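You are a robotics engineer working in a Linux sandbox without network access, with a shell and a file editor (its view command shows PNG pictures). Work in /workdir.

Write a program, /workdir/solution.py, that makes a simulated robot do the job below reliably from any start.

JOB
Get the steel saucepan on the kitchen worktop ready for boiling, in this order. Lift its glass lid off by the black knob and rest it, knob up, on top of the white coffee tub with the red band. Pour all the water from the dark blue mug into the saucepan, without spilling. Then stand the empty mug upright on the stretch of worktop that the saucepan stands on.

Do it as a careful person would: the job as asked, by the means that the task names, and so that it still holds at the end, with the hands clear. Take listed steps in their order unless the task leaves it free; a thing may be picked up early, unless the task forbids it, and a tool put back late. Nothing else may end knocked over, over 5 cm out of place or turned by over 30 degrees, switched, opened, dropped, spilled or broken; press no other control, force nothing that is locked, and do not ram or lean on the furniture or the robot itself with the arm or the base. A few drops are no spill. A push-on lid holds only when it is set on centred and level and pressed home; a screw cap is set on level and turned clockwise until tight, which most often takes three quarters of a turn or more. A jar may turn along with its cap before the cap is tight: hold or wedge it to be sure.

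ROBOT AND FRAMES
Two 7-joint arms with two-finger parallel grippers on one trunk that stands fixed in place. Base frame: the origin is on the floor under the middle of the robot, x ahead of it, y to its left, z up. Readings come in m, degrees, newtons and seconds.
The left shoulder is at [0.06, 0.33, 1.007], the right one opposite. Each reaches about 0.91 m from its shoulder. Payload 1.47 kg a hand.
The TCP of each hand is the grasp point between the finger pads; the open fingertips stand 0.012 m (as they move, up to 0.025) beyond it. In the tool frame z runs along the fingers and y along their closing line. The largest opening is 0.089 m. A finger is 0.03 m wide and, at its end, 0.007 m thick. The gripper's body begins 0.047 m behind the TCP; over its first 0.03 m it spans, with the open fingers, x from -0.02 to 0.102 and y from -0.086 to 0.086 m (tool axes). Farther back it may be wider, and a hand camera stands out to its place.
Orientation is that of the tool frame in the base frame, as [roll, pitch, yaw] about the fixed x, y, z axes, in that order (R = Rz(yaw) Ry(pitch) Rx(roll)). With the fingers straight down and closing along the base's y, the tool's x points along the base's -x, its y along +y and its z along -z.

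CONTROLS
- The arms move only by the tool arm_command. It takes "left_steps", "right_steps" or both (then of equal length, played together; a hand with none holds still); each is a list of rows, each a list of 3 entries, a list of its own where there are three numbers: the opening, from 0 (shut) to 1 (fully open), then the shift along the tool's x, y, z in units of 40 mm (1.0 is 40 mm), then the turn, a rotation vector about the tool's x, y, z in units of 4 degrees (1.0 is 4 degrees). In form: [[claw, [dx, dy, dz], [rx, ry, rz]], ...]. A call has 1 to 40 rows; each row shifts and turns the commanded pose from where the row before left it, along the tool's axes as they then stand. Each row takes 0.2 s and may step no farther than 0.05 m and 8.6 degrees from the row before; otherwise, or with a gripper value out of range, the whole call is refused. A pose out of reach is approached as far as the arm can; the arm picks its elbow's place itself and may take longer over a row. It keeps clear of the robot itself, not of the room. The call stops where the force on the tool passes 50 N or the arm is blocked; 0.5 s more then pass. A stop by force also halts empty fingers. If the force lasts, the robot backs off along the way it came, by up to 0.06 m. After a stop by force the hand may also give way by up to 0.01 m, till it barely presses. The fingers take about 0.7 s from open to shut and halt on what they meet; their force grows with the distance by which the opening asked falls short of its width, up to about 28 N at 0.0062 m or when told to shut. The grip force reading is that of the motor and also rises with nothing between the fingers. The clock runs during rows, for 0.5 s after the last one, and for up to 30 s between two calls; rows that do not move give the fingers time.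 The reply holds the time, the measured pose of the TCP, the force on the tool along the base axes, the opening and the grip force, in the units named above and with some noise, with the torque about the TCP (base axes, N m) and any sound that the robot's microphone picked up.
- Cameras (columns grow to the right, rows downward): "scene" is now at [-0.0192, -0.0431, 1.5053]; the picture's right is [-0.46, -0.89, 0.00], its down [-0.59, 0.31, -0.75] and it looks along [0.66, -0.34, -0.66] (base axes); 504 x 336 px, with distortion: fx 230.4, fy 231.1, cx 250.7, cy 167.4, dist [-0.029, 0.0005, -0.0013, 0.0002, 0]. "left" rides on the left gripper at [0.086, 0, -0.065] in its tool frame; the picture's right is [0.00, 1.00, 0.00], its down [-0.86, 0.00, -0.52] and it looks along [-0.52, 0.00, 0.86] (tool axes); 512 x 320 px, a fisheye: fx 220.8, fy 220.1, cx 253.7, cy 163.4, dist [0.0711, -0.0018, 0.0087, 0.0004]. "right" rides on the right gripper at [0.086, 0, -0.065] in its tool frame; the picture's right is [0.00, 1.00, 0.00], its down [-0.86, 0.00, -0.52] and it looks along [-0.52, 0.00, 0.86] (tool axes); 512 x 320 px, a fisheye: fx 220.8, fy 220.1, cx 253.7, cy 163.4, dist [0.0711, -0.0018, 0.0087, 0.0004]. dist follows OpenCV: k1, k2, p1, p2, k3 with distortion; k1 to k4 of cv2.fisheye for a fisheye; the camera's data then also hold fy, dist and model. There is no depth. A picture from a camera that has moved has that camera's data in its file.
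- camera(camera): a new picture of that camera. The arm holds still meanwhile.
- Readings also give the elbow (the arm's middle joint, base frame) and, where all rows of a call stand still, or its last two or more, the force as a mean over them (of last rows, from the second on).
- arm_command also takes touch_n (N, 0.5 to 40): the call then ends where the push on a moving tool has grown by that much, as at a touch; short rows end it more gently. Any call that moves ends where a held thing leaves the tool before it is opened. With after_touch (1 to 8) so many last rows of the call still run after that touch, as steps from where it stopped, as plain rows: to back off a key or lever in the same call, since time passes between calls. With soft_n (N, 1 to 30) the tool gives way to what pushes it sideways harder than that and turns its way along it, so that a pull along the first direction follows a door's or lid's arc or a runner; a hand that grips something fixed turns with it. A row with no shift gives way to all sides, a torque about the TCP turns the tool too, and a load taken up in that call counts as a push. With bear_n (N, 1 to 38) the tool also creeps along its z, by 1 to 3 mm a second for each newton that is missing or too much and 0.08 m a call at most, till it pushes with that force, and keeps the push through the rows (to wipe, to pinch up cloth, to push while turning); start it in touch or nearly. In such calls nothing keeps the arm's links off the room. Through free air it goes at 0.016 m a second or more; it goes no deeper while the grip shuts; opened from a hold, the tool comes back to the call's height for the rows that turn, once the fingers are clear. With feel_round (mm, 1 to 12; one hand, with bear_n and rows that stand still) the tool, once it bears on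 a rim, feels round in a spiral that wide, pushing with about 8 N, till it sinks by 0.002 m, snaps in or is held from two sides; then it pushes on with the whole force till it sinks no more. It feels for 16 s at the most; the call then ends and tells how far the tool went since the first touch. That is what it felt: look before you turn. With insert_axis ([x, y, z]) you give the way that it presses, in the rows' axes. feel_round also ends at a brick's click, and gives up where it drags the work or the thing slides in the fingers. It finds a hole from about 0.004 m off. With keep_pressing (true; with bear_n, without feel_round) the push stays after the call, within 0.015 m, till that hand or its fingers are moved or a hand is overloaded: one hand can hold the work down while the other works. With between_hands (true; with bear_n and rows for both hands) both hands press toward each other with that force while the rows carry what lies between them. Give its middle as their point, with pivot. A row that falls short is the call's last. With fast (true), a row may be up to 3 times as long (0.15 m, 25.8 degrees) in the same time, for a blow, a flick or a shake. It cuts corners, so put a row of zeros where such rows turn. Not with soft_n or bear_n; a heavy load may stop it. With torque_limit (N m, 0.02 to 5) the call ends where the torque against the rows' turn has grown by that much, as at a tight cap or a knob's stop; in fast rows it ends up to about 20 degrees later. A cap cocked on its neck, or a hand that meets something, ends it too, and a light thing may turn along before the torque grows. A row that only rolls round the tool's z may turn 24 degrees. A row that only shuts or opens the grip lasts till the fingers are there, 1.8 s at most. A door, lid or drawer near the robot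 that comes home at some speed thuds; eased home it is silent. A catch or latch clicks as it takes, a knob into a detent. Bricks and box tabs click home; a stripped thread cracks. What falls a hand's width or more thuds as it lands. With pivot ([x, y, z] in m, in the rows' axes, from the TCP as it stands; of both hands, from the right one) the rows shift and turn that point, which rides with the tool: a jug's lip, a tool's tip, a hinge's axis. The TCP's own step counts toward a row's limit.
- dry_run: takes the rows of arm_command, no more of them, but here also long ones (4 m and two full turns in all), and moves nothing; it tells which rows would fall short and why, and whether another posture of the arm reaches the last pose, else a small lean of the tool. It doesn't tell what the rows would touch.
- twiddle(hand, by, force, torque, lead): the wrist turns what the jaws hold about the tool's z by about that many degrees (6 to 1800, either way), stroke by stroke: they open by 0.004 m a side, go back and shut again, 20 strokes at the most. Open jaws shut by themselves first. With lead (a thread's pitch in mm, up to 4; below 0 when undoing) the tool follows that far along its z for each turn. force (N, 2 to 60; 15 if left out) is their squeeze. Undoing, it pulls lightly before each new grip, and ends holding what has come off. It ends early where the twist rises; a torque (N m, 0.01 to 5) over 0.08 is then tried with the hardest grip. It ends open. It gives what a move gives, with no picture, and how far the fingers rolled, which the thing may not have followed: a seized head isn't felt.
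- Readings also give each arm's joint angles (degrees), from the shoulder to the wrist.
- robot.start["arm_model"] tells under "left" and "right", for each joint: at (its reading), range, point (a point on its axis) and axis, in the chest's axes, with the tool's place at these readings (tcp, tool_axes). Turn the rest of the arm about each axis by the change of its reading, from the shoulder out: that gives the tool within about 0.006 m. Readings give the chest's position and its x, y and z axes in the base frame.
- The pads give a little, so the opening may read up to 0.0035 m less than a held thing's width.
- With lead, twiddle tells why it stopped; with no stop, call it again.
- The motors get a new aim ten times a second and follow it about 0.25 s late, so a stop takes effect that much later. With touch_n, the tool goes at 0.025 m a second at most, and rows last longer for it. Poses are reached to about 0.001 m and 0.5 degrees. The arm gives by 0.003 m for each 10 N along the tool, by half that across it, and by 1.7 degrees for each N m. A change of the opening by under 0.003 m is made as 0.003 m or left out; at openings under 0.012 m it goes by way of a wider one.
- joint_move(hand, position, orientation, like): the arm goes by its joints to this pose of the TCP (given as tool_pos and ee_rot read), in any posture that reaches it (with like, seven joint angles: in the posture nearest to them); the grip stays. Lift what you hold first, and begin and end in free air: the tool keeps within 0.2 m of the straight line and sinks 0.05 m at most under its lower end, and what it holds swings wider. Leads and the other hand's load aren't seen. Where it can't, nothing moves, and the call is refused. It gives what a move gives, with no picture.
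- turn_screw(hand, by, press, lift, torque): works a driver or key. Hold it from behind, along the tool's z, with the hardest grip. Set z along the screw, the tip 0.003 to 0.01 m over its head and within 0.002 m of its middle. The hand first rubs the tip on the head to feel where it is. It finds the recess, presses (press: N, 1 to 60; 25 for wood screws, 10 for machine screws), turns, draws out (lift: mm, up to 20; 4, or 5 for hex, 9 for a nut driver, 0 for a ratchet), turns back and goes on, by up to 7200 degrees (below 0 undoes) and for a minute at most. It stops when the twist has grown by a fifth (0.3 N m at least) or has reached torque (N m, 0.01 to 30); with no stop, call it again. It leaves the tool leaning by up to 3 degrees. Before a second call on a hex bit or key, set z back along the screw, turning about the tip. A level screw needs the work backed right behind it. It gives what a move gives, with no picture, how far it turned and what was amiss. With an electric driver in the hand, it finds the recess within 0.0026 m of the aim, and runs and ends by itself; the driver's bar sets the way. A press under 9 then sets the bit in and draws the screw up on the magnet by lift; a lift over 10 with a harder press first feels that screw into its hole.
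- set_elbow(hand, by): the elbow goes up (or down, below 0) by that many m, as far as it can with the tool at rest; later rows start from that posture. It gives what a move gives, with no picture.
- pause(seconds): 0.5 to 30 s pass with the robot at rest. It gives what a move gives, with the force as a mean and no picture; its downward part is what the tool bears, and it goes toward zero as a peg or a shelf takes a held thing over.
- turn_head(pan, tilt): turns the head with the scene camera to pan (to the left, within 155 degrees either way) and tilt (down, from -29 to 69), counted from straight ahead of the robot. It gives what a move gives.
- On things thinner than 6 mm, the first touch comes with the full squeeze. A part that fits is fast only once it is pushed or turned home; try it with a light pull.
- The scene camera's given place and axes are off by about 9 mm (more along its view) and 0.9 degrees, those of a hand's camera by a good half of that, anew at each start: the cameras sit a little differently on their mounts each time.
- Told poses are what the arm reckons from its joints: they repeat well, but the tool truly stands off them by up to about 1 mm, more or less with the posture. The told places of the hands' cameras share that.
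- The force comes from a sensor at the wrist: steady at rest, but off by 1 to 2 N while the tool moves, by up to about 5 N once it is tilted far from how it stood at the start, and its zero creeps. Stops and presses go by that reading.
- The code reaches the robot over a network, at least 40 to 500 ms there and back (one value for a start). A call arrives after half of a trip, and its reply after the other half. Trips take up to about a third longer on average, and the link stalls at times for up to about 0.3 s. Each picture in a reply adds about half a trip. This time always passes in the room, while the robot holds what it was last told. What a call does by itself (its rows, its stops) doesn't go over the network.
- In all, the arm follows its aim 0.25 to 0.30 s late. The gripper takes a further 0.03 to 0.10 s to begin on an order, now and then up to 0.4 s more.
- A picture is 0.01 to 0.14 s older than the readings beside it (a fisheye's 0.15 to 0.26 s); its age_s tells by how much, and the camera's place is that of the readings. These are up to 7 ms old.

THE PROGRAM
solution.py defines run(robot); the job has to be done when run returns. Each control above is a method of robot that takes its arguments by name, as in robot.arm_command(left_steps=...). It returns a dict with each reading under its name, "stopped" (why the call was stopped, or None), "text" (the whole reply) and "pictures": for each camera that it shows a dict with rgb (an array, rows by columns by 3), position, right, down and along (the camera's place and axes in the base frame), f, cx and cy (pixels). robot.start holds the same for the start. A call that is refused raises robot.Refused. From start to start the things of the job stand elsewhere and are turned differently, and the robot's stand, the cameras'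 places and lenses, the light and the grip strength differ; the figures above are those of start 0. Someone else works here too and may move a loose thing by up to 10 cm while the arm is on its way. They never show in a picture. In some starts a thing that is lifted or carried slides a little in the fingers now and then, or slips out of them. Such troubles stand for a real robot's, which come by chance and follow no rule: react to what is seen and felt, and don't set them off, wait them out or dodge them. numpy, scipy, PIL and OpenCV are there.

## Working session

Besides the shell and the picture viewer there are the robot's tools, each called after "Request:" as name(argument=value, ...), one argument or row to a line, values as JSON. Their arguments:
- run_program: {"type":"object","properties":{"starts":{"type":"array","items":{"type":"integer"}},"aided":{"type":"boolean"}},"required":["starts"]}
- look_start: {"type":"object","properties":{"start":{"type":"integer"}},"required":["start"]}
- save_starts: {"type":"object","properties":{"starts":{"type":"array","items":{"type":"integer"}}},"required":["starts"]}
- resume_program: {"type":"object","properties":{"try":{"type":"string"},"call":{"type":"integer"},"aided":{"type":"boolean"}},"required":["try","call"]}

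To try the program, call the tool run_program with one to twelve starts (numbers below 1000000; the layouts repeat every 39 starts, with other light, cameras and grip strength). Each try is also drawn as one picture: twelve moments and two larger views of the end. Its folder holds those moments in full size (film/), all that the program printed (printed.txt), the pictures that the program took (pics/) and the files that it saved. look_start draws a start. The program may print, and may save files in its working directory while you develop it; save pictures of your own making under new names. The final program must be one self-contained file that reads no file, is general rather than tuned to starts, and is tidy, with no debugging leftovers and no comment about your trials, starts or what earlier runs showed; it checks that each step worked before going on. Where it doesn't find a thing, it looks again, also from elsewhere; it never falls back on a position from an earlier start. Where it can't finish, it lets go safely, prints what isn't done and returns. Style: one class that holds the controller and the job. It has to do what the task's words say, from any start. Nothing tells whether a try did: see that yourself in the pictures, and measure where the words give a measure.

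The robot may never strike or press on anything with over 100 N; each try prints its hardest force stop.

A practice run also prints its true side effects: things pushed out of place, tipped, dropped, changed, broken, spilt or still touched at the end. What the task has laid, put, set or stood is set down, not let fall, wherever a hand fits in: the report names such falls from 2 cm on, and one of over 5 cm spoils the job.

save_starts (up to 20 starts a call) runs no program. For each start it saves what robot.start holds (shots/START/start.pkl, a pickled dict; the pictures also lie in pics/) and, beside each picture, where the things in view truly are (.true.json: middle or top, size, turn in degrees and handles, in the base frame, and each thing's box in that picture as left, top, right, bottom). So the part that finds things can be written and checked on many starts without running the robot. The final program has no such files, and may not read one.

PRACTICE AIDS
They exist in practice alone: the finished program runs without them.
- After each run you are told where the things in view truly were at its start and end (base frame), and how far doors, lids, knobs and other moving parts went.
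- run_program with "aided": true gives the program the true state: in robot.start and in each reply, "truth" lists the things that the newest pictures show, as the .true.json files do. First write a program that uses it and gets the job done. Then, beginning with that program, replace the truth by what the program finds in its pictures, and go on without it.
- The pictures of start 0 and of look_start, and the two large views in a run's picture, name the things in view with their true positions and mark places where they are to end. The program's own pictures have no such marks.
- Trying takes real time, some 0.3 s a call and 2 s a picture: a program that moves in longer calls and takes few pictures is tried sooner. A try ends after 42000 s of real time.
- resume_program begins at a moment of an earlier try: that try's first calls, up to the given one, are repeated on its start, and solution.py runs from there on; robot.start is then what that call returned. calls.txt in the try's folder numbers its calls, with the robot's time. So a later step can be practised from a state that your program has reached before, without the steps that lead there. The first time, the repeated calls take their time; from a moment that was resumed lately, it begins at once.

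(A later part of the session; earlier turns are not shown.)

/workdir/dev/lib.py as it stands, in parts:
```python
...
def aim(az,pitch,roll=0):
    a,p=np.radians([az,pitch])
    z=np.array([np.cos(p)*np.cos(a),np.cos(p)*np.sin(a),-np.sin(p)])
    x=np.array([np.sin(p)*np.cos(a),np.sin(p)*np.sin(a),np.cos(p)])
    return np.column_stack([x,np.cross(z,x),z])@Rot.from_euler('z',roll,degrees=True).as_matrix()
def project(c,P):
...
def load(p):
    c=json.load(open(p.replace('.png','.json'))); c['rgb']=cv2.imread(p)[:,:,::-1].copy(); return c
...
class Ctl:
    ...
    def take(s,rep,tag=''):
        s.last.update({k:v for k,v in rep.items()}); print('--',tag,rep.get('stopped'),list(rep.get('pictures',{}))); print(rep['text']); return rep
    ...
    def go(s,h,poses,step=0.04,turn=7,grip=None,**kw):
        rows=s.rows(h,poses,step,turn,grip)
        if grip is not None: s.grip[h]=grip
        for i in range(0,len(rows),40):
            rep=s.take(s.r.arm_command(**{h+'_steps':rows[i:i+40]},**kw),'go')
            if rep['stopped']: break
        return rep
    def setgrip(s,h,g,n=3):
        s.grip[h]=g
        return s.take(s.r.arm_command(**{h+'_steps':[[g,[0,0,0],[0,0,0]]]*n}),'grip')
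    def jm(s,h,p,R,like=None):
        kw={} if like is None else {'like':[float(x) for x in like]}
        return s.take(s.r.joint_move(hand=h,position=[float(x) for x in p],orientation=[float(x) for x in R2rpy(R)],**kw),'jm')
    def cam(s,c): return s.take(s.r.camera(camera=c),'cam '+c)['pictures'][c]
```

View /workdir/runs/004_start4/film.png

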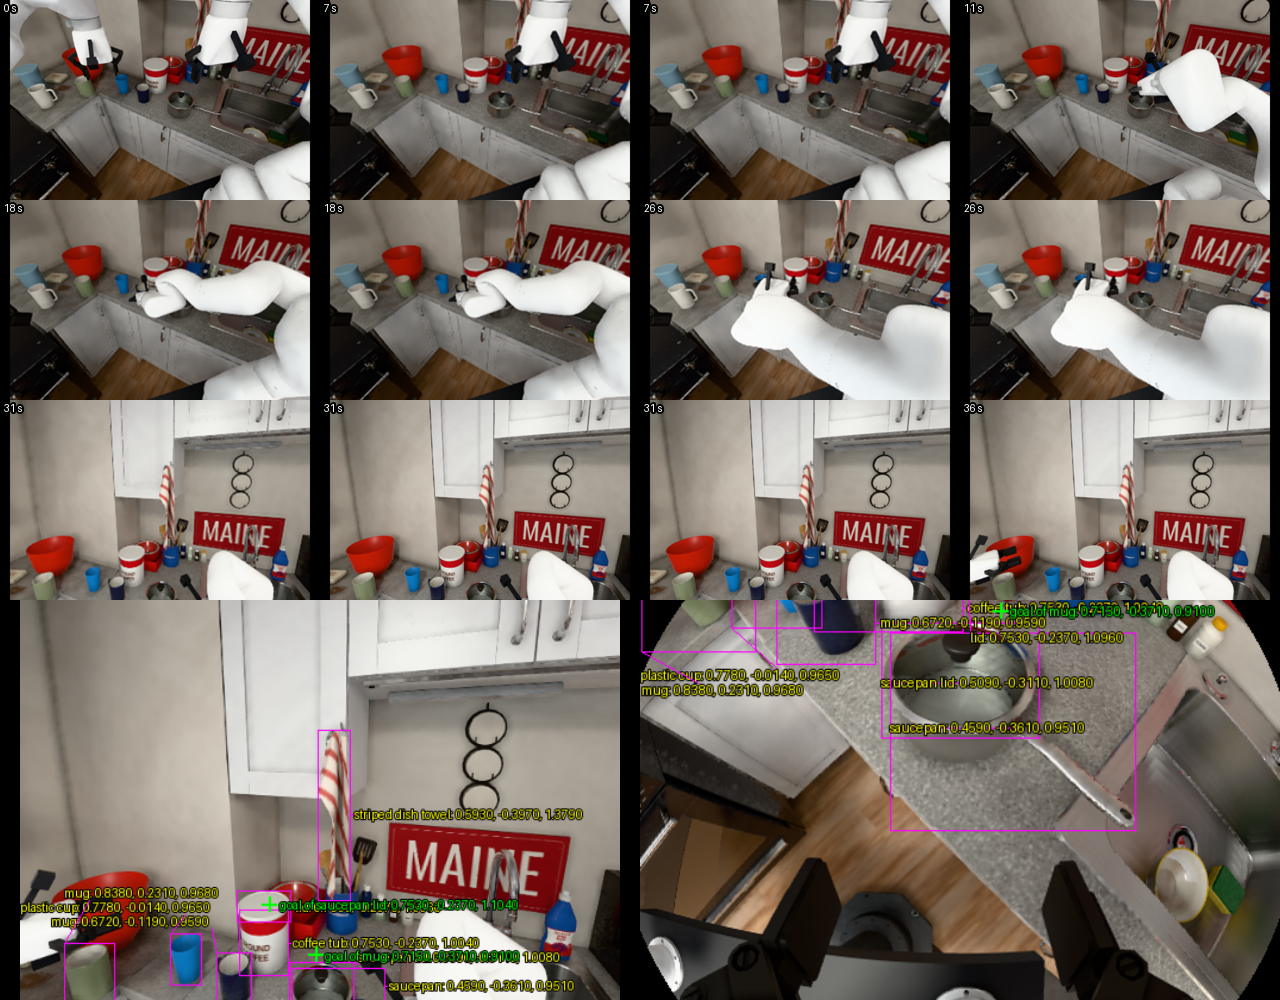

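```bash
cd /workdir; cat > dev/e1.py <<'E'
def run(robot):
    c=Ctl(robot)
    c.jm('left',(0.30,0.25,1.25),aim(-30,50))
    c.jm('right',(0.36,-0.25,1.18),aim(0,45),like=[0,-50,5,140,0,40,0])
    c.cam('right')
    c.go('right',[((0.42,-0.25,1.2),aim(0,25))]); c.cam('right')
    c.go('right',[((0.46,-0.30,1.06),aim(-10,30))]); c.cam('right')
    c.go('right',[((0.43,-0.28,1.03),aim(-15,5))]); c.cam('right')
    c.go('right',[((0.47,-0.2,1.08),aim(0,30)),((0.57,-0.11,1.03),aim(0,30))]); c.cam('right')
    c.go('right',[((0.55,-0.11,0.98),aim(0,15))]); c.cam('right')
    c.go('right',[((0.55,-0.12,1.15),aim(0,30)),((0.66,-0.11,1.09),aim(0,50))]); c.cam('right')
    c.go('right',[((0.66,-0.22,1.18),aim(0,25))]); c.cam('right')
    c.go('right',[((0.45,-0.2,1.2),aim(-15,-15))]); c.cam('right')
    c.go('right',[((0.30,-0.3,1.1),aim(0,45))])
    c.take(robot.turn_head(pan=-25,tilt=10)); c.cam('scene')
    c.go('left',[((0.42,0.1,1.3),aim(-45,-20))]); c.cam('left')
    c.go('left',[((0.55,0.05,1.1),aim(-45,15))]); c.cam('left')
    c.go('left',[((0.5,-0.15,1.03),aim(-70,0))]); c.cam('left')
E
cat dev/lib.py dev/e1.py > solution.py
cat > dev/sheet.py <<'E'
import sys,glob,cv2,numpy as np
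# sheet.py out scale cols files...
out,sc,cols=sys.argv[1],float(sys.argv[2]),int(sys.argv[3]); ims=[]
for f in sys.argv[4:]:
    im=cv2.imread(f); im=cv2.resize(im,(int(512*sc),int(320*sc)),interpolation=cv2.INTER_CUBIC if sc>1 else cv2.INTER_AREA)
    cv2.putText(im,'/'.join(f.split('/')[-3::2]).replace('.png',''),(4,14),0,0.45,(0,255,255),1); ims.append(im)
while len(ims)%cols: ims.append(ims[0]*0)
cv2.imwrite(out,np.vstack([np.hstack(ims[i:i+cols]) for i in range(0,len(ims),cols)]))
E
```

```text
(no output)
```

Request:
run_program(
  starts=[4],
)

```text
start 4: the program ran to its end; ended at 40 s after 28 calls; force stops 0; side effects: none; picture: runs/005_start4/film.png
truly, at the start (base frame, m): saucepan lid middle [0.509, -0.311, 1.008], turned -135.0 degrees; coffee tub middle [0.753, -0.237, 1.004], turned -135.0 degrees; mug middle [0.672, -0.119, 0.959], turned 30.0 degrees; saucepan middle [0.459, -0.361, 0.951], turned -135.0 degrees; left kitchen worktop top [0.715, -0.371, 0.91], turned -135.0 degrees; striped dish towel middle [0.593, -0.397, 1.379], its own corners [[0.585, -0.381, 1.164], [0.586, -0.437, 1.18], [0.524, -0.379, 1.581], [0.644, -0.375, 1.492]], 14% lying open; plastic cup middle [0.778, -0.014, 0.965], turned -135.0 degrees; lid middle [0.753, -0.237, 1.096], turned -135.0 degrees
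truly, at the end (base frame, m): saucepan lid middle [0.509, -0.311, 1.008], turned -135.0 degrees; coffee tub middle [0.753, -0.237, 1.004], turned -135.0 degrees; mug middle [0.672, -0.119, 0.959], turned 30.0 degrees; saucepan middle [0.459, -0.361, 0.951], turned -135.0 degrees; left kitchen worktop top [0.715, -0.371, 0.91], turned -135.0 degrees; lid middle [0.753, -0.237, 1.096], turned -135.0 degrees; plastic cup middle [0.778, -0.014, 0.965], turned -135.0 degrees; striped dish towel middle [0.593, -0.397, 1.379], its own corners [[0.585, -0.381, 1.164], [0.586, -0.437, 1.18], [0.524, -0.379, 1.581], [0.644, -0.375, 1.492]], 14% lying open; slotted spoon middle [0.752, -0.509, 1.081], turned 150.0 degrees
t: [-0.6, -70.0, 135.9]
left_ft_force: [0.5, 0.8, 1.0]
left_wrist_torque: [0.14, 0.1, -0.15]
left_gripper_width: 0.0888
left_grip_force: 0.0
left_joint angles: [8.0, -25.3, 4.5, 151.4, -33.3, -64.7, 29.8]
left_elbow: [-0.0179, 0.3369, 1.2939]
right_tool_pos: [0.3002, -0.2993, 1.0998]
right_ee_rot: [179.6, -45.4, 0.1]
right_ft_force: [-0.3, -0.3, 0.5]
right_wrist_torque: [0.03, 0.05, 0.04]
right_gripper_width: 0.0888
right_grip_force: 0.0
right_joint angles: [38.9, -91.3, -6.2, 163.4, -33.9, 71.2, 37.4]
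right_elbow: [-0.1649, -0.5191, 1.053]
left joints allow a turn about the tool's z of: [260.0, -320.0]
chest position: [0.0001, 0.0, 1.007]
chest axes: [[1.0, 0.0, -0.0002], [0.0, 1.0, 0.0001], [0.0002, -0.0001, 1.0]]
head pan, tilt: [-25.0, 10.1]
-- cam left None ['left']
taken
-- go None []
time_s: 37.8
left_tool_pos: [0.549, 0.0492, 1.0992]
left_ee_rot: [178.8, -75.2, -44.0]
left_ft_force: [0.3, 0.5, 0.7]
left_wrist_torque: [0.04, 0.07, -0.11]
left_gripper_width: 0.0888
left_grip_force: 0.1
left_joint angles: [7.9, 0.9, 3.7, 136.1, -52.3, -42.6, 34.2]
left_elbow: [0.1162, 0.3189, 1.2991]
right_tool_pos: [0.2999, -0.2992, 1.0999]
right_ee_rot: [179.6, -45.4, 0.1]
right_ft_force: [-0.8, -0.2, 0.4]
right_wrist_torque: [0.03, -0.02, 0.04]
right_gripper_width: 0.0888
right_grip_force: 0.0
right_joint angles: [38.9, -91.3, -6.3, 163.4, -33.9, 71.2, 37.4]
right_elbow: [-0.1649, -0.5191, 1.053]
left joints allow a turn about the tool's z of: [210.0, -140.0]
chest position: [-0.0002, 0.0001, 1.007]
chest axes: [[1.0, 0.0, 0.0001], [0.0, 1.0, 0.0], [-0.0001, 0.0, 1.0]]
head pan, tilt: [-25.0, 10.1]
-- cam left None ['left']
taken
-- go None []
time_s: 39.8
left_tool_pos: [0.5001, -0.1497, 1.0293]
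left_ee_rot: [-4.2, -90.0, 114.1]
left_ft_force: [0.3, 0.3, 0.6]
left_wrist_torque: [0.07, 0.04, -0.04]
left_gripper_width: 0.0888
left_grip_force: 0.1
left_joint angles: [20.3, 35.6, 14.4, 116.4, -43.3, -62.6, 12.9]
left_elbow: [0.254, 0.2439, 1.216]
right_tool_pos: [0.3, -0.2992, 1.0999]
right_ee_rot: [179.6, -45.4, 0.1]
right_ft_force: [-0.8, -0.5, 0.7]
right_wrist_torque: [0.06, 0.0, 0.06]
right_gripper_width: 0.0888
right_grip_force: 0.0
right_joint angles: [38.9, -91.3, -6.2, 163.4, -33.9, 71.2, 37.4]
right_elbow: [-0.1649, -0.5191, 1.053]
left joints allow a turn about the tool's z of: [300.0, -320.0]
chest position: [-0.0001, 0.0001, 1.007]
chest axes: [[1.0, 0.0, 0.0], [0.0, 1.0, 0.0], [0.0, 0.0, 1.0]]
head pan, tilt: [-25.0, 10.1]
-- cam left None ['left']
taken
```

```bash
cd /workdir; ls runs/005_start4/pics/*.png; F=$(ls runs/005_start4/pics/*.png | grep -v 000_); python3 dev/sheet.py dev/v.png 1.6 2 $(echo $F | cut -d' ' -f1-6); python3 dev/sheet.py dev/v2.png 1.6 2 $(echo $F | cut -d' ' -f7-14)
```

```text
runs/005_start4/pics/000_left.png
runs/005_start4/pics/000_right.png
runs/005_start4/pics/000_scene.png
runs/005_start4/pics/004_right.png
runs/005_start4/pics/007_right.png
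runs/005_start4/pics/009_right.png
runs/005_start4/pics/011_right.png
runs/005_start4/pics/014_right.png
runs/005_start4/pics/016_right.png
runs/005_start4/pics/018_right.png
runs/005_start4/pics/021_right.png
runs/005_start4/pics/023_right.png
runs/005_start4/pics/027_scene.png
runs/005_start4/pics/029_left.png
runs/005_start4/pics/031_left.png
runs/005_start4/pics/034_left.png
```

View /workdir/dev/v.png

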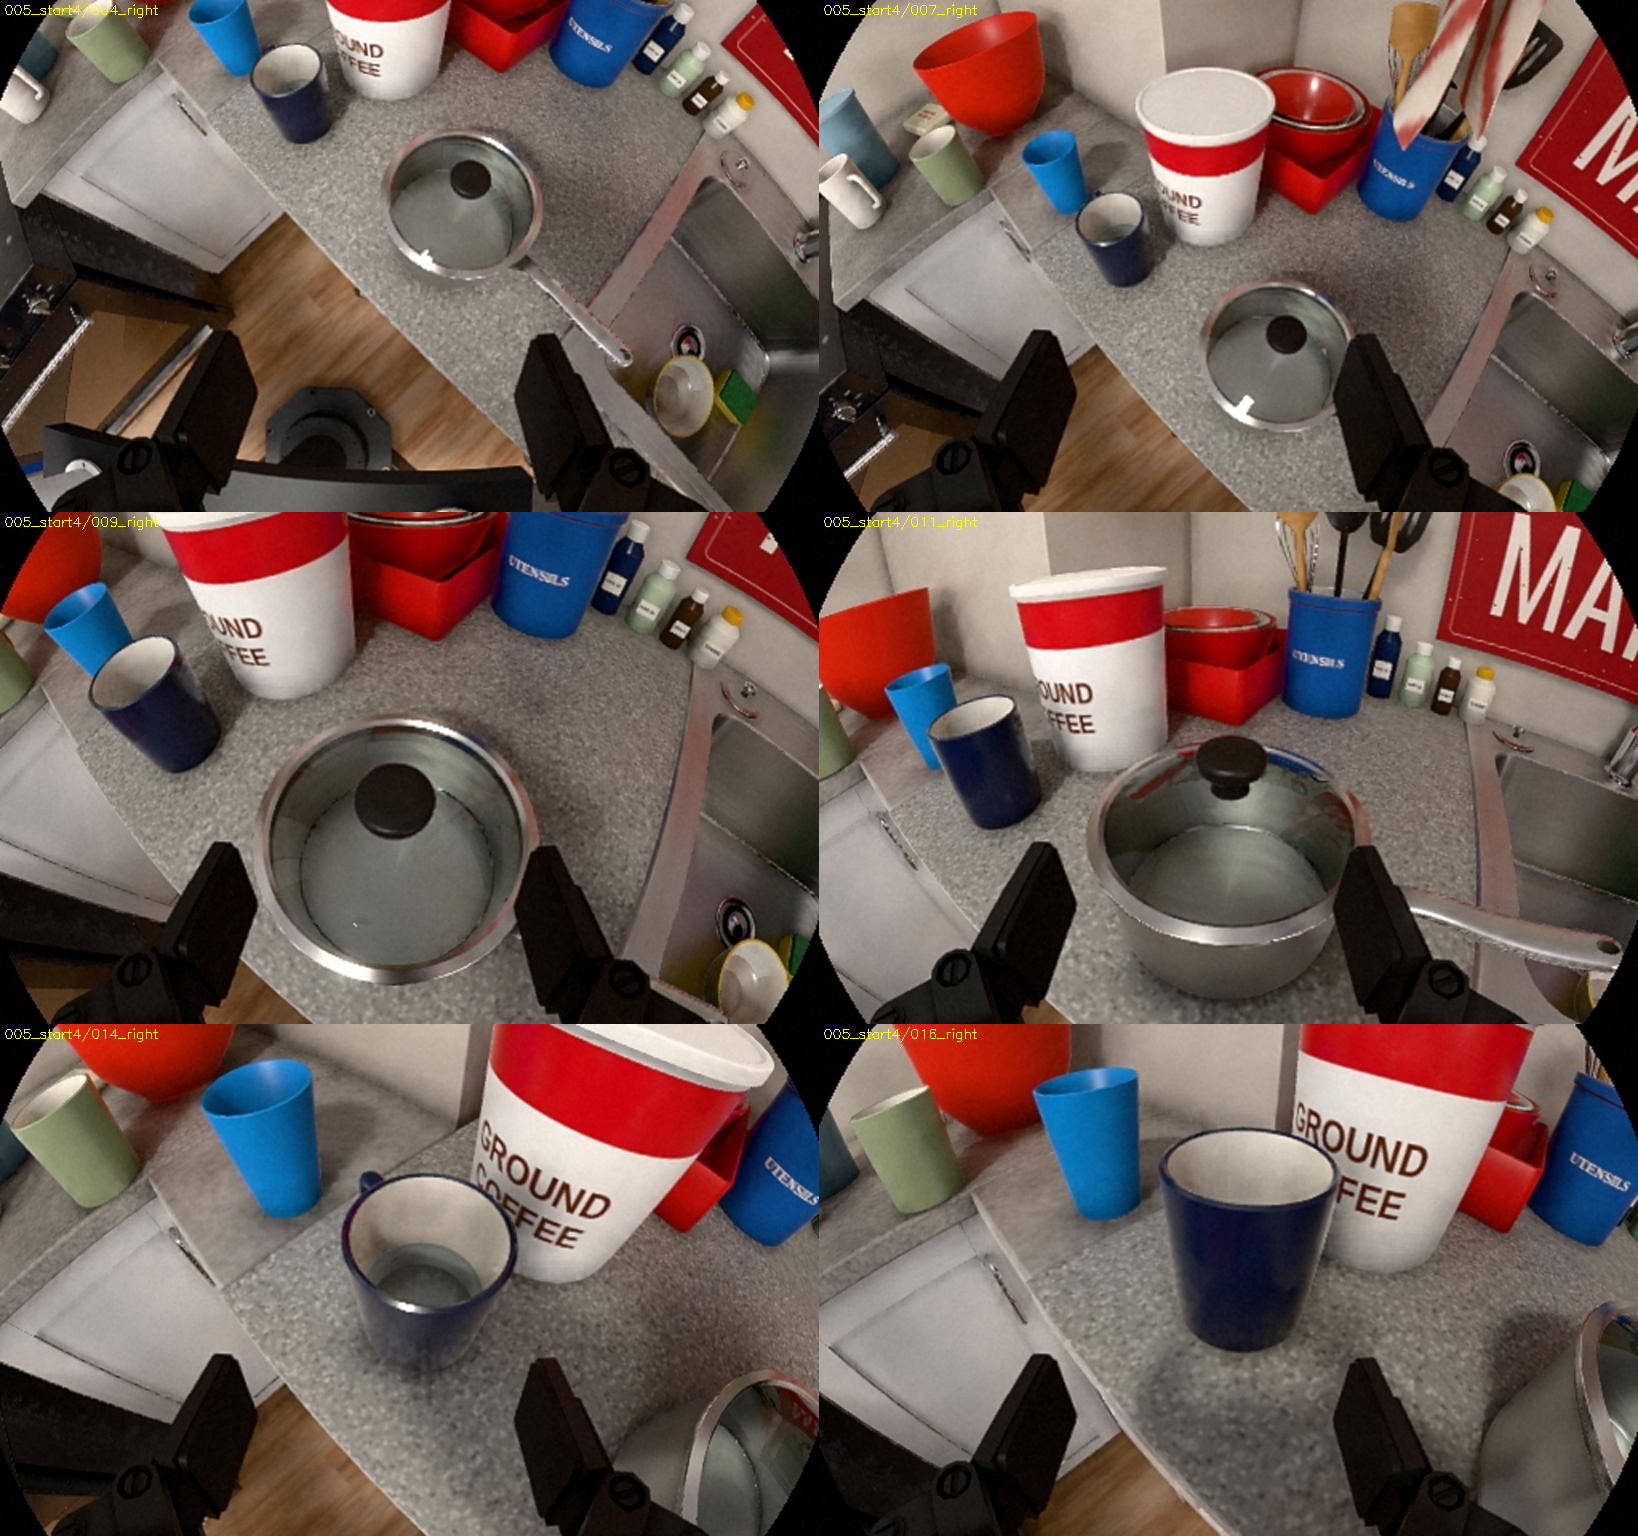

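View /workdir/dev/v2.png

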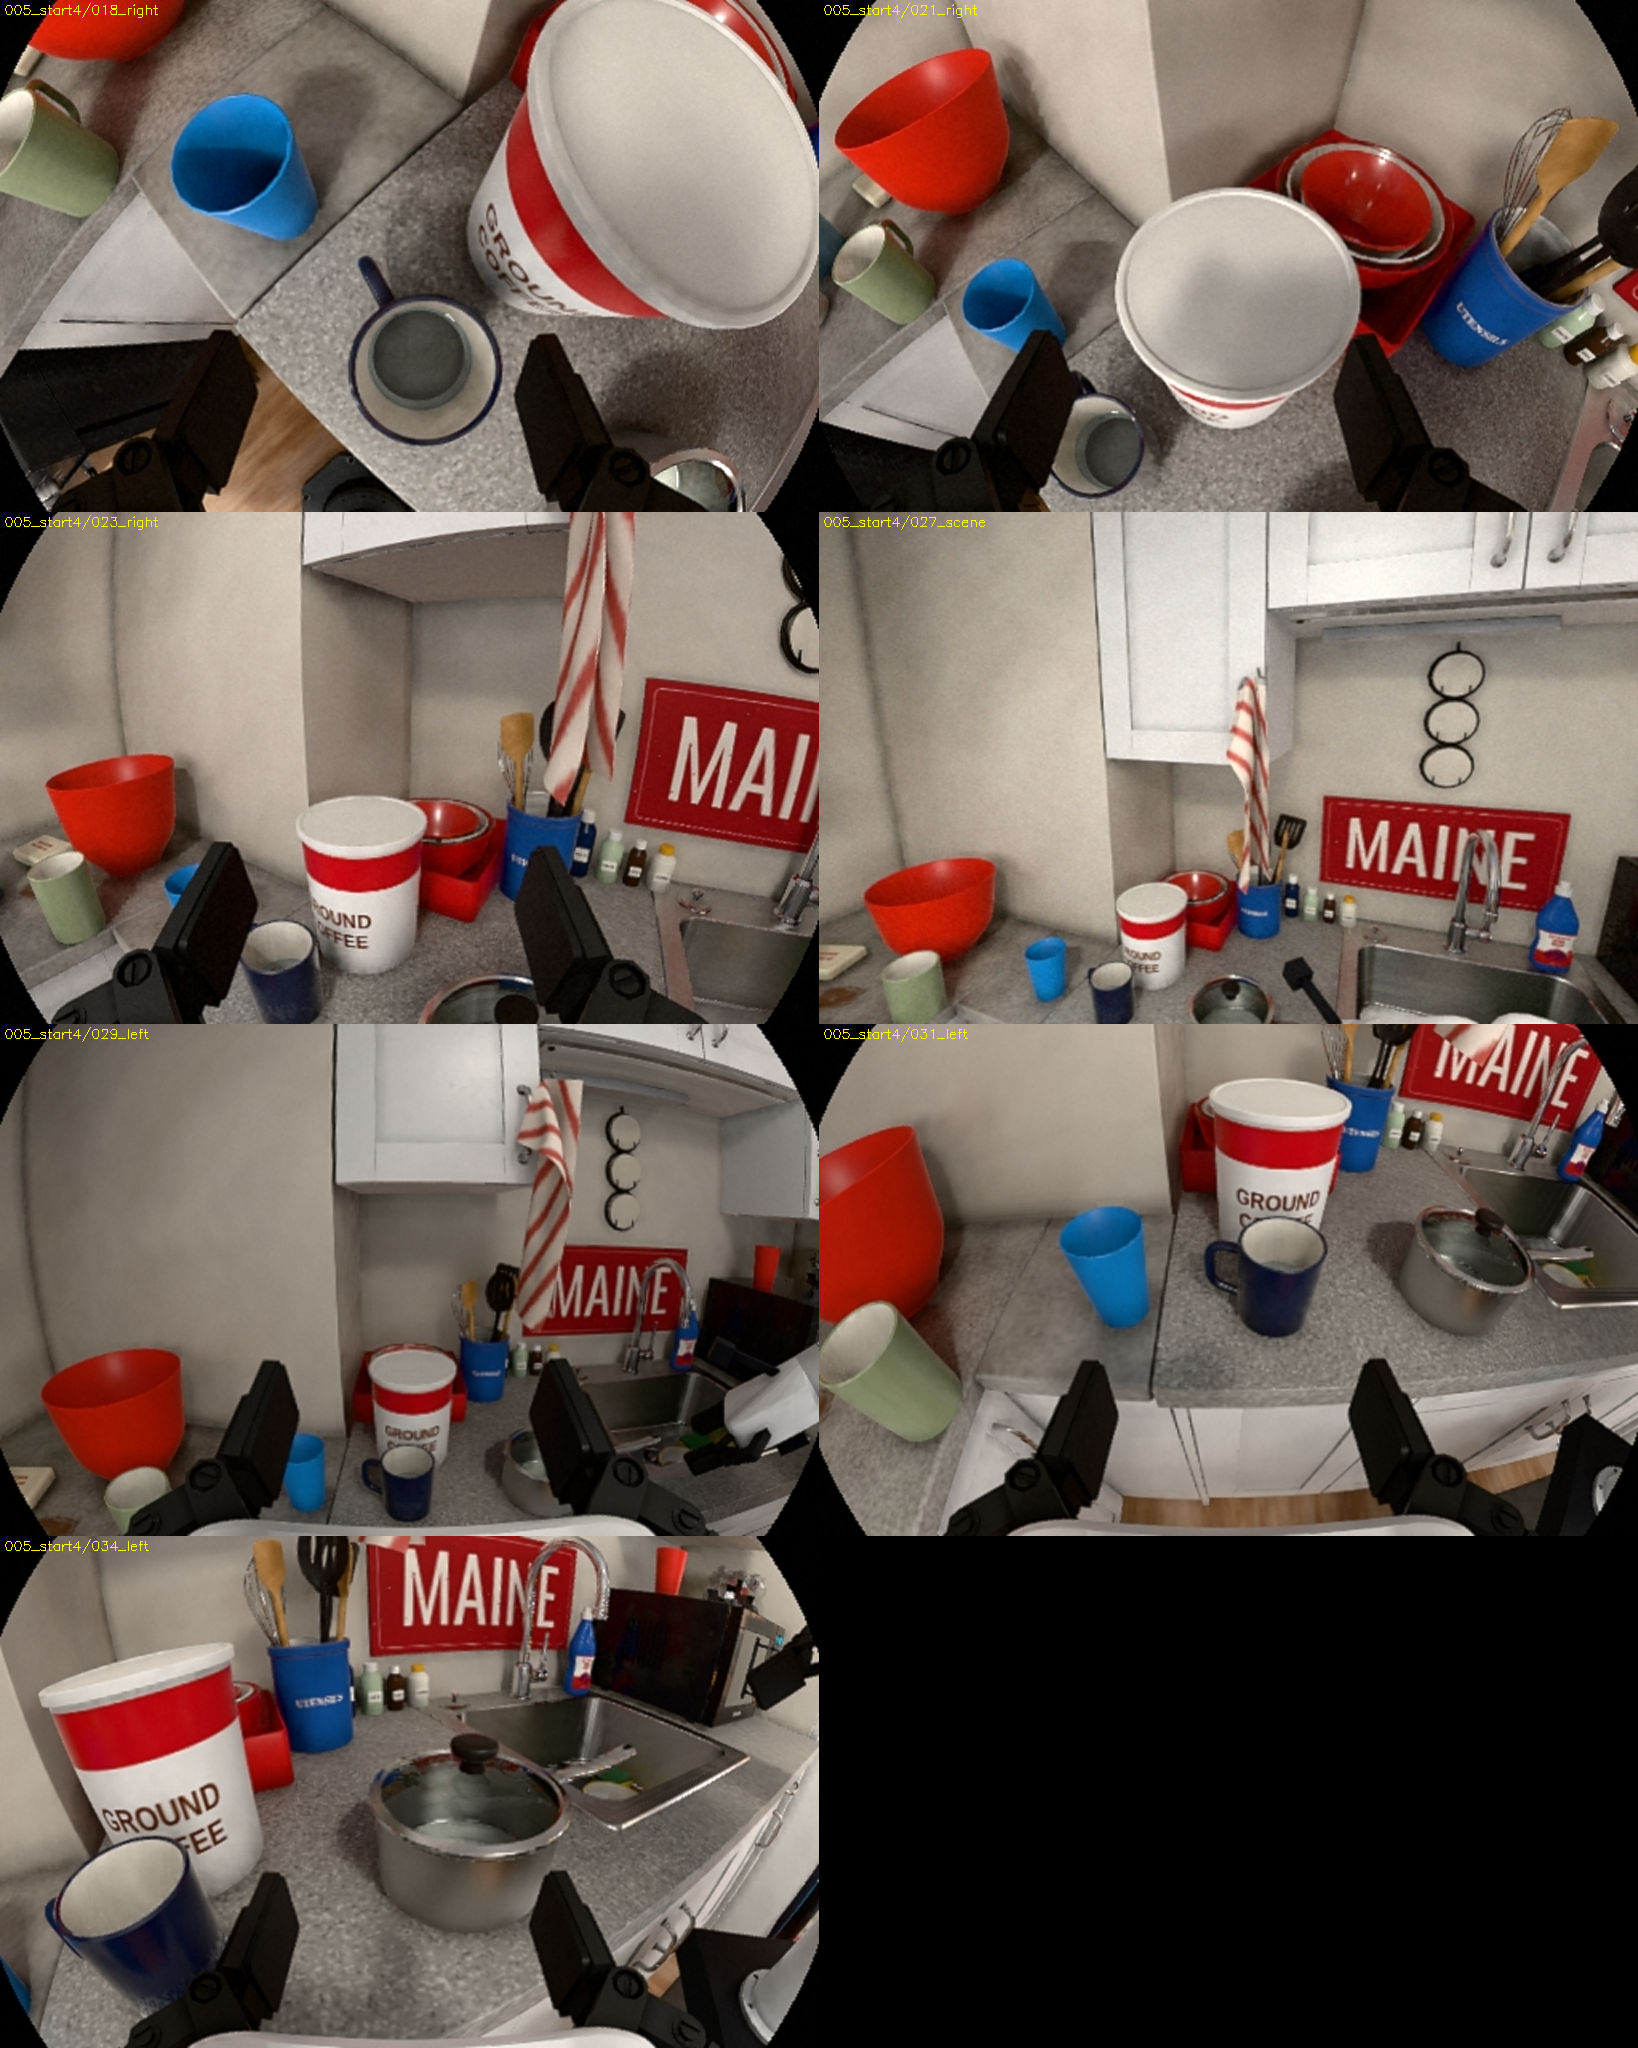

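```bash
cd /workdir/dev; cat > ov.py <<'E'
from lib import *
def circ(c,r,z,n=90):
    t=np.linspace(0,2*np.pi,n); return np.column_stack([c[0]+r*np.cos(t),c[1]+r*np.sin(t),np.full(n,z)])
def crop(c,box,sc,curves=(),gamma=0.6):
    x0,y0,x1,y1=box
    im=cv2.resize(c['rgb'][y0:y1,x0:x1,::-1],None,fx=sc,fy=sc,interpolation=cv2.INTER_CUBIC)
    im=(255*(im/255.)**gamma).astype(np.uint8)
    for P in curves:
        uv=(project(c,P)-[x0,y0]+0.5)*sc-0.5
        for p in uv: cv2.circle(im,(int(p[0]),int(p[1])),1,(0,255,0),-1)
    for x in range(-(-x0//10)*10,x1,10): cv2.putText(im,str(x),(int((x-x0+.5)*sc)-10,10),0,0.33,(0,255,255),1); cv2.line(im,(int((x-x0+.5)*sc),12),(int((x-x0+.5)*sc),18),(0,255,255))
    for y in range(-(-y0//10)*10,y1,10): cv2.putText(im,str(y),(0,int((y-y0+.5)*sc)+3),0,0.33,(0,255,255),1); cv2.line(im,(22,int((y-y0+.5)*sc)),(28,int((y-y0+.5)*sc)),(0,255,255))
    return im
if __name__=='__main__':
    D='../runs/005_start4/pics/'
    pan=(0.509,-0.311); mug=(0.672-0.0195*0.866,-0.119-0.0195*0.5)
    a=crop(load(D+'011_right.png'),(160,120,360,280),4,[circ(pan,0.0765,0.99)])
    b=crop(load(D+'034_left.png'),(200,100,400,260),4,[circ(pan,0.0765,0.99)])
    c=crop(load(D+'016_right.png'),(170,50,370,210),4,[circ(mug,0.04,1.008),circ(mug,0.04,0.91)])
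    d=crop(load(D+'031_left.png'),(220,110,353,217),6,[circ(mug,0.04,1.008),circ(mug,0.04,0.91)])
    d=cv2.resize(d,(800,640))
    cv2.imwrite('v.png',np.vstack([np.hstack([a,b]),np.hstack([c,d])]))
E
python3 ov.py
```

```text
(no output)
```

View /workdir/dev/v.png

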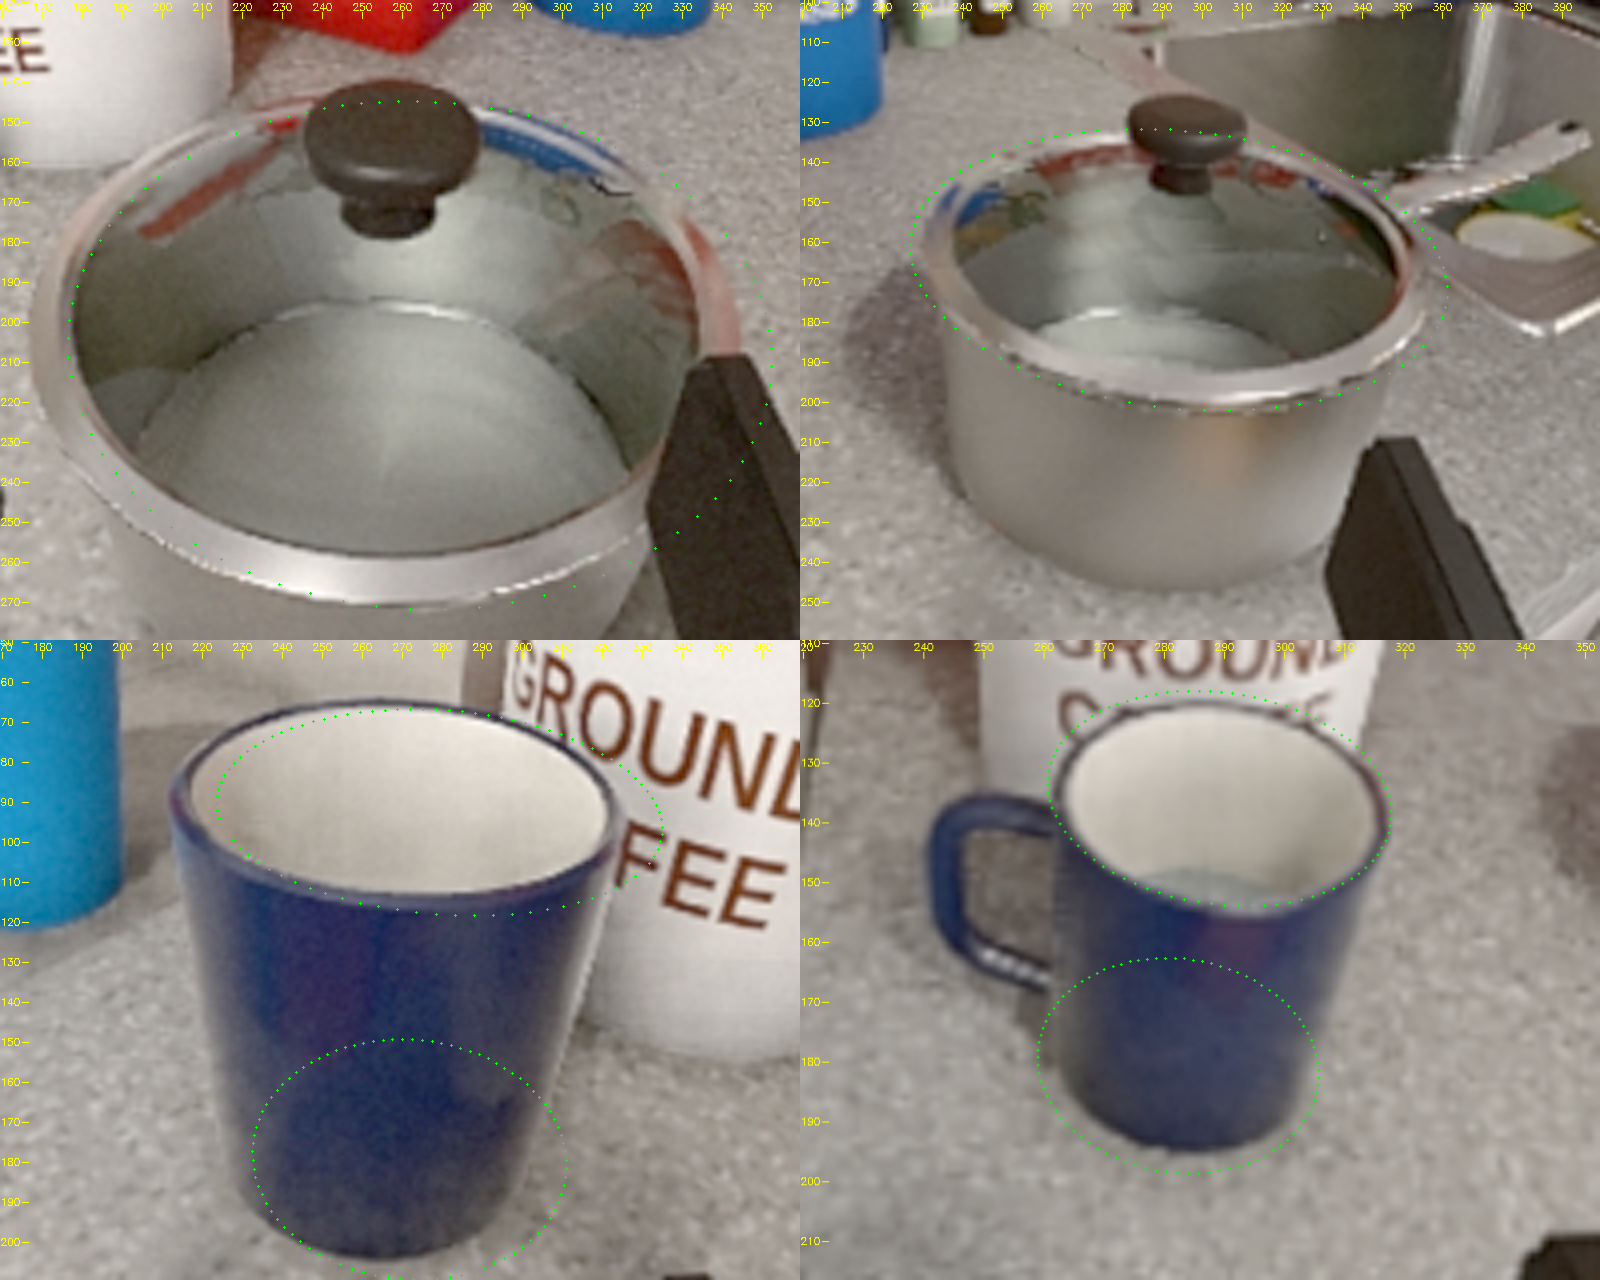

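```bash
cd /workdir; cat > dev/e2.py <<'E'
def run(robot):
    c=Ctl(robot); T={t['name']:t for t in robot.start['truth']['things']} if isinstance(robot.start['truth'],dict) else {t['name']:t for t in robot.start['truth']}
    pan=np.array(T['saucepan lid']['centre'][:2]); tub=np.array(T['coffee tub']['centre'][:2]); m=T['mug']; hy=np.radians(m['yaw'])
    mug=np.array(m['centre'][:2])-0.0195*np.array([np.cos(hy),np.sin(hy)])
    up=np.array([0,0,1.]); H='right'
    c.jm('left',(0.42,0.12,1.22),aim(-55,15))
    c.jm(H,(0.36,-0.25,1.18),aim(0,45),like=[0,-50,5,140,0,40,0])
    R=aim(-10,32); k=np.r_[pan,1.0275]; g=k-0.014*R[:,2]+0.003*R[:,0]
    c.go(H,[(g-0.06*R[:,2],R)],grip=0.75); c.cam(H)
    print(robot.dry_run(right_steps=[[0.75,[0,0,1],[0,0,0]],[0.75,[0,0,20],[0,0,0]]]))
    c.go(H,[(g,R)],step=0.01,touch_n=5); c.take(robot.pause(seconds=0.5)); c.cam(H)
    c.setgrip(H,0); c.cam(H); c.cam('left')
    c.go(H,[(g+0.04*up,R)],step=0.01); c.take(robot.pause(seconds=0.5)); c.cam(H)
    t=np.r_[tub,1.101+0.0445]+(g-k)
    c.go(H,[(g+[0.02,0.07,0.06],R),(g+[0.05,0.1,0.145],R),(t+0.027*up,R)],step=0.02); c.cam(H); c.cam('left')
    c.go(H,[(t-0.01*up,R)],step=0.004,touch_n=3); c.take(robot.pause(seconds=0.5)); c.cam(H)
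    c.setgrip(H,0.75); p,_=c.pose(H)
    c.go(H,[(p-0.07*R[:,2],R)],step=0.02); c.cam(H); c.cam('left')
    az=-5; R=aim(az,10); f=aim(az,0)[:,2]; r=np.array([f[1],-f[0],0])
    b=np.r_[mug,0.91]; g=b+0.053*up-0.006*f
    c.go(H,[(g-0.12*f+0.15*up,R),(g-0.08*f,R)],grip=1); c.cam(H)
    c.go(H,[(g,R)],step=0.01,touch_n=4); c.take(robot.pause(seconds=0.5)); c.cam(H); c.cam('left')
    c.setgrip(H,0); c.cam(H)
    c.go(H,[(g+0.02*up,R)],step=0.005); c.take(robot.pause(seconds=0.5)); c.cam(H)
    lip=b+0.098*up+0.04*r
    def pose(th):
        Q=Rot.from_rotvec(f*np.radians(th)).as_matrix()
        h=np.interp(th,[0,30,60,90,120],[0.115,0.105,0.075,0.05,0.045]); s=np.interp(th,[0,30,90,120],[0.04,0.035,0.03,0.02])
        return np.r_[pan,0.993+h]-s*r+Q@(g-lip),Q@R
    c.go(H,[(g+0.1*up,R),pose(0)],step=0.01); c.take(robot.pause(seconds=0.5)); c.cam(H); c.cam('left')
    for a,b_ in ((0,40),(40,55),(55,65),(65,75),(75,85),(85,95),(95,115)):
        c.go(H,[pose(x) for x in np.arange(a+1,b_+1,1.)]); c.cam(H); c.cam('left'); c.take(robot.pause(seconds=0.5))
    c.go(H,[pose(x) for x in np.arange(110,-1,-5.)]); c.take(robot.pause(seconds=0.5)); c.cam(H)
    c.go(H,[(g+0.1*up,R),(g+0.015*up,R)],step=0.02)
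    c.go(H,[(g-0.01*up,R)],step=0.004,touch_n=3); c.take(robot.pause(seconds=0.5))
    c.setgrip(H,1); p,_=c.pose(H)
    c.go(H,[(p-0.09*f,R),(p-0.15*f+0.15*up,aim(0,35))],step=0.02); c.cam(H)
E
cat dev/lib.py dev/e2.py > solution.py
cat > dev/log.py <<'E'
import sys,re
h=sys.argv[2] if len(sys.argv)>2 else 'right'
out=''
for l in open(sys.argv[1]+'/printed.txt'):
    l=l.rstrip()
    if l.startswith('--'): out+='\n'+l[3:]
    elif l.startswith(h+'_') or l.startswith('time'): out+=' '+l.split(': ')[1].replace(', ',',')
    elif l.startswith(('left','right','chest','head','taken')): pass
    else: out+='\n   >>'+l[:600]
print('\n'.join(x for x in out.split('\n') if not x.startswith('cam')))
E
```

```text
(no output)
```

Request:
run_program(
  starts=[4],
  aided=true,
)

```text
start 4: the program ran to its end; ended at 111 s after 77 calls; force stops 0; side effects: spilled 137 ml or g; something was spilt; picture: runs/006_start4/film.png
truly, at the start (base frame, m): saucepan lid middle [0.509, -0.311, 1.008], turned -135.0 degrees; coffee tub middle [0.753, -0.237, 1.004], turned -135.0 degrees; mug middle [0.672, -0.119, 0.959], turned 30.0 degrees; saucepan middle [0.459, -0.361, 0.951], turned -135.0 degrees; left kitchen worktop top [0.715, -0.371, 0.91], turned -135.0 degrees; striped dish towel middle [0.593, -0.397, 1.379], its own corners [[0.585, -0.381, 1.164], [0.586, -0.437, 1.18], [0.524, -0.379, 1.581], [0.644, -0.375, 1.492]], 14% lying open; plastic cup middle [0.778, -0.014, 0.965], turned -135.0 degrees; lid middle [0.753, -0.237, 1.096], turned -135.0 degrees
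truly, at the end (base frame, m): saucepan lid middle [0.509, -0.312, 1.008], turned -135.0 degrees; coffee tub middle [0.77, -0.232, 1.004], turned -135.0 degrees; mug middle [0.674, -0.122, 0.959], turned 21.0 degrees; saucepan middle [0.459, -0.361, 0.951], turned -135.0 degrees; left kitchen worktop top [0.715, -0.371, 0.91], turned -135.0 degrees; lid middle [0.77, -0.232, 1.096], turned -135.0 degrees; plastic cup middle [0.778, -0.014, 0.965], turned -135.0 degrees; striped dish towel middle [0.593, -0.397, 1.379], its own corners [[0.585, -0.381, 1.164], [0.586, -0.437, 1.18], [0.524, -0.379, 1.581], [0.644, -0.375, 1.492]], 14% lying open
eft_ft_force: [0.2, 0.3, 0.4]
left_mean force: [0.14, 0.33, 0.44]
left_wrist_torque: [0.05, 0.05, -0.04]
left_gripper_width: 0.0888
left_grip_force: 0.1
left_joint angles: [21.2, -47.5, -1.2, 145.4, 74.5, 34.6, -82.5]
left_elbow: [-0.1079, 0.3959, 1.2441]
right_tool_pos: [0.6499, -0.1285, 0.9757]
right_ee_rot: [-179.0, -80.2, -6.0]
right_ft_force: [-1.3, -0.3, 0.8]
right_mean force: [-1.19, -0.5, 0.55]
right_wrist_torque: [0.12, 0.08, 0.09]
right_gripper_width: 0.0792
right_grip_force: 24.7
right_joint angles: [-84.5, -76.0, 94.7, 133.9, -4.6, -31.6, 81.2]
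right_elbow: [0.085, -0.0411, 1.0739]
chest position: [-0.0001, 0.0001, 1.007]
chest axes: [[1.0, 0.0, 0.0], [0.0, 1.0, 0.0], [0.0, 0.0, 1.0]]
head pan, tilt: [-15.5, 41.2]
-- grip None []
time_s: 107.1
left_tool_pos: [0.4199, 0.12, 1.2198]
left_ee_rot: [-179.8, -75.2, -55.4]
left_ft_force: [0.0, 0.3, 0.5]
left_mean force: [0.14, 0.33, 0.44]
left_wrist_torque: [0.05, 0.05, -0.03]
left_gripper_width: 0.0888
left_grip_force: 0.0
left_joint angles: [21.2, -47.5, -1.2, 145.4, 74.5, 34.6, -82.5]
left_elbow: [-0.1079, 0.3959, 1.2441]
right_tool_pos: [0.6499, -0.1285, 0.9757]
right_ee_rot: [178.1, -80.1, -3.2]
right_ft_force: [-1.2, -0.6, 0.7]
right_mean force: [-1.25, -0.55, 0.65]
right_wrist_torque: [0.04, 0.09, 0.14]
right_gripper_width: 0.0888
right_grip_force: 0.1
right_joint angles: [-84.4, -76.0, 94.6, 133.9, -4.9, -31.4, 80.9]
right_elbow: [0.0838, -0.041, 1.074]
right joints allow a turn about the tool's z of: [190.0, -320.0]
chest position: [-0.0001, 0.0001, 1.007]
chest axes: [[1.0, 0.0, 0.0], [0.0, 1.0, 0.0], [0.0, 0.0, 1.0]]
head pan, tilt: [-15.5, 41.2]
-- go None []
time_s: 110.5
left_tool_pos: [0.42, 0.1201, 1.2198]
left_ee_rot: [-179.8, -75.2, -55.4]
left_ft_force: [0.1, 0.5, 0.6]
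left_wrist_torque: [0.05, 0.06, -0.04]
left_gripper_width: 0.0888
left_grip_force: 0.1
left_joint angles: [21.2, -47.5, -1.3, 145.4, 74.5, 34.6, -82.5]
left_elbow: [-0.1079, 0.3959, 1.2441]
right_tool_pos: [0.501, -0.1161, 1.1249]
right_ee_rot: [-179.6, -55.1, -0.2]
right_ft_force: [-1.1, 0.3, 0.2]
right_wrist_torque: [-0.01, -0.04, -0.02]
right_gripper_width: 0.0888
right_grip_force: 0.1
right_joint angles: [-7.9, -33.6, 34.3, 140.6, -19.1, 18.9, 45.6]
right_elbow: [-0.061, -0.2828, 1.2749]
right joints allow a turn about the tool's z of: [190.0, -250.0]
chest position: [0.0, 0.0001, 1.007]
chest axes: [[1.0, 0.0, 0.0], [0.0, 1.0, 0.0], [0.0, 0.0, 1.0]]
head pan, tilt: [-15.5, 41.2]
-- cam right None ['right']
taken
```

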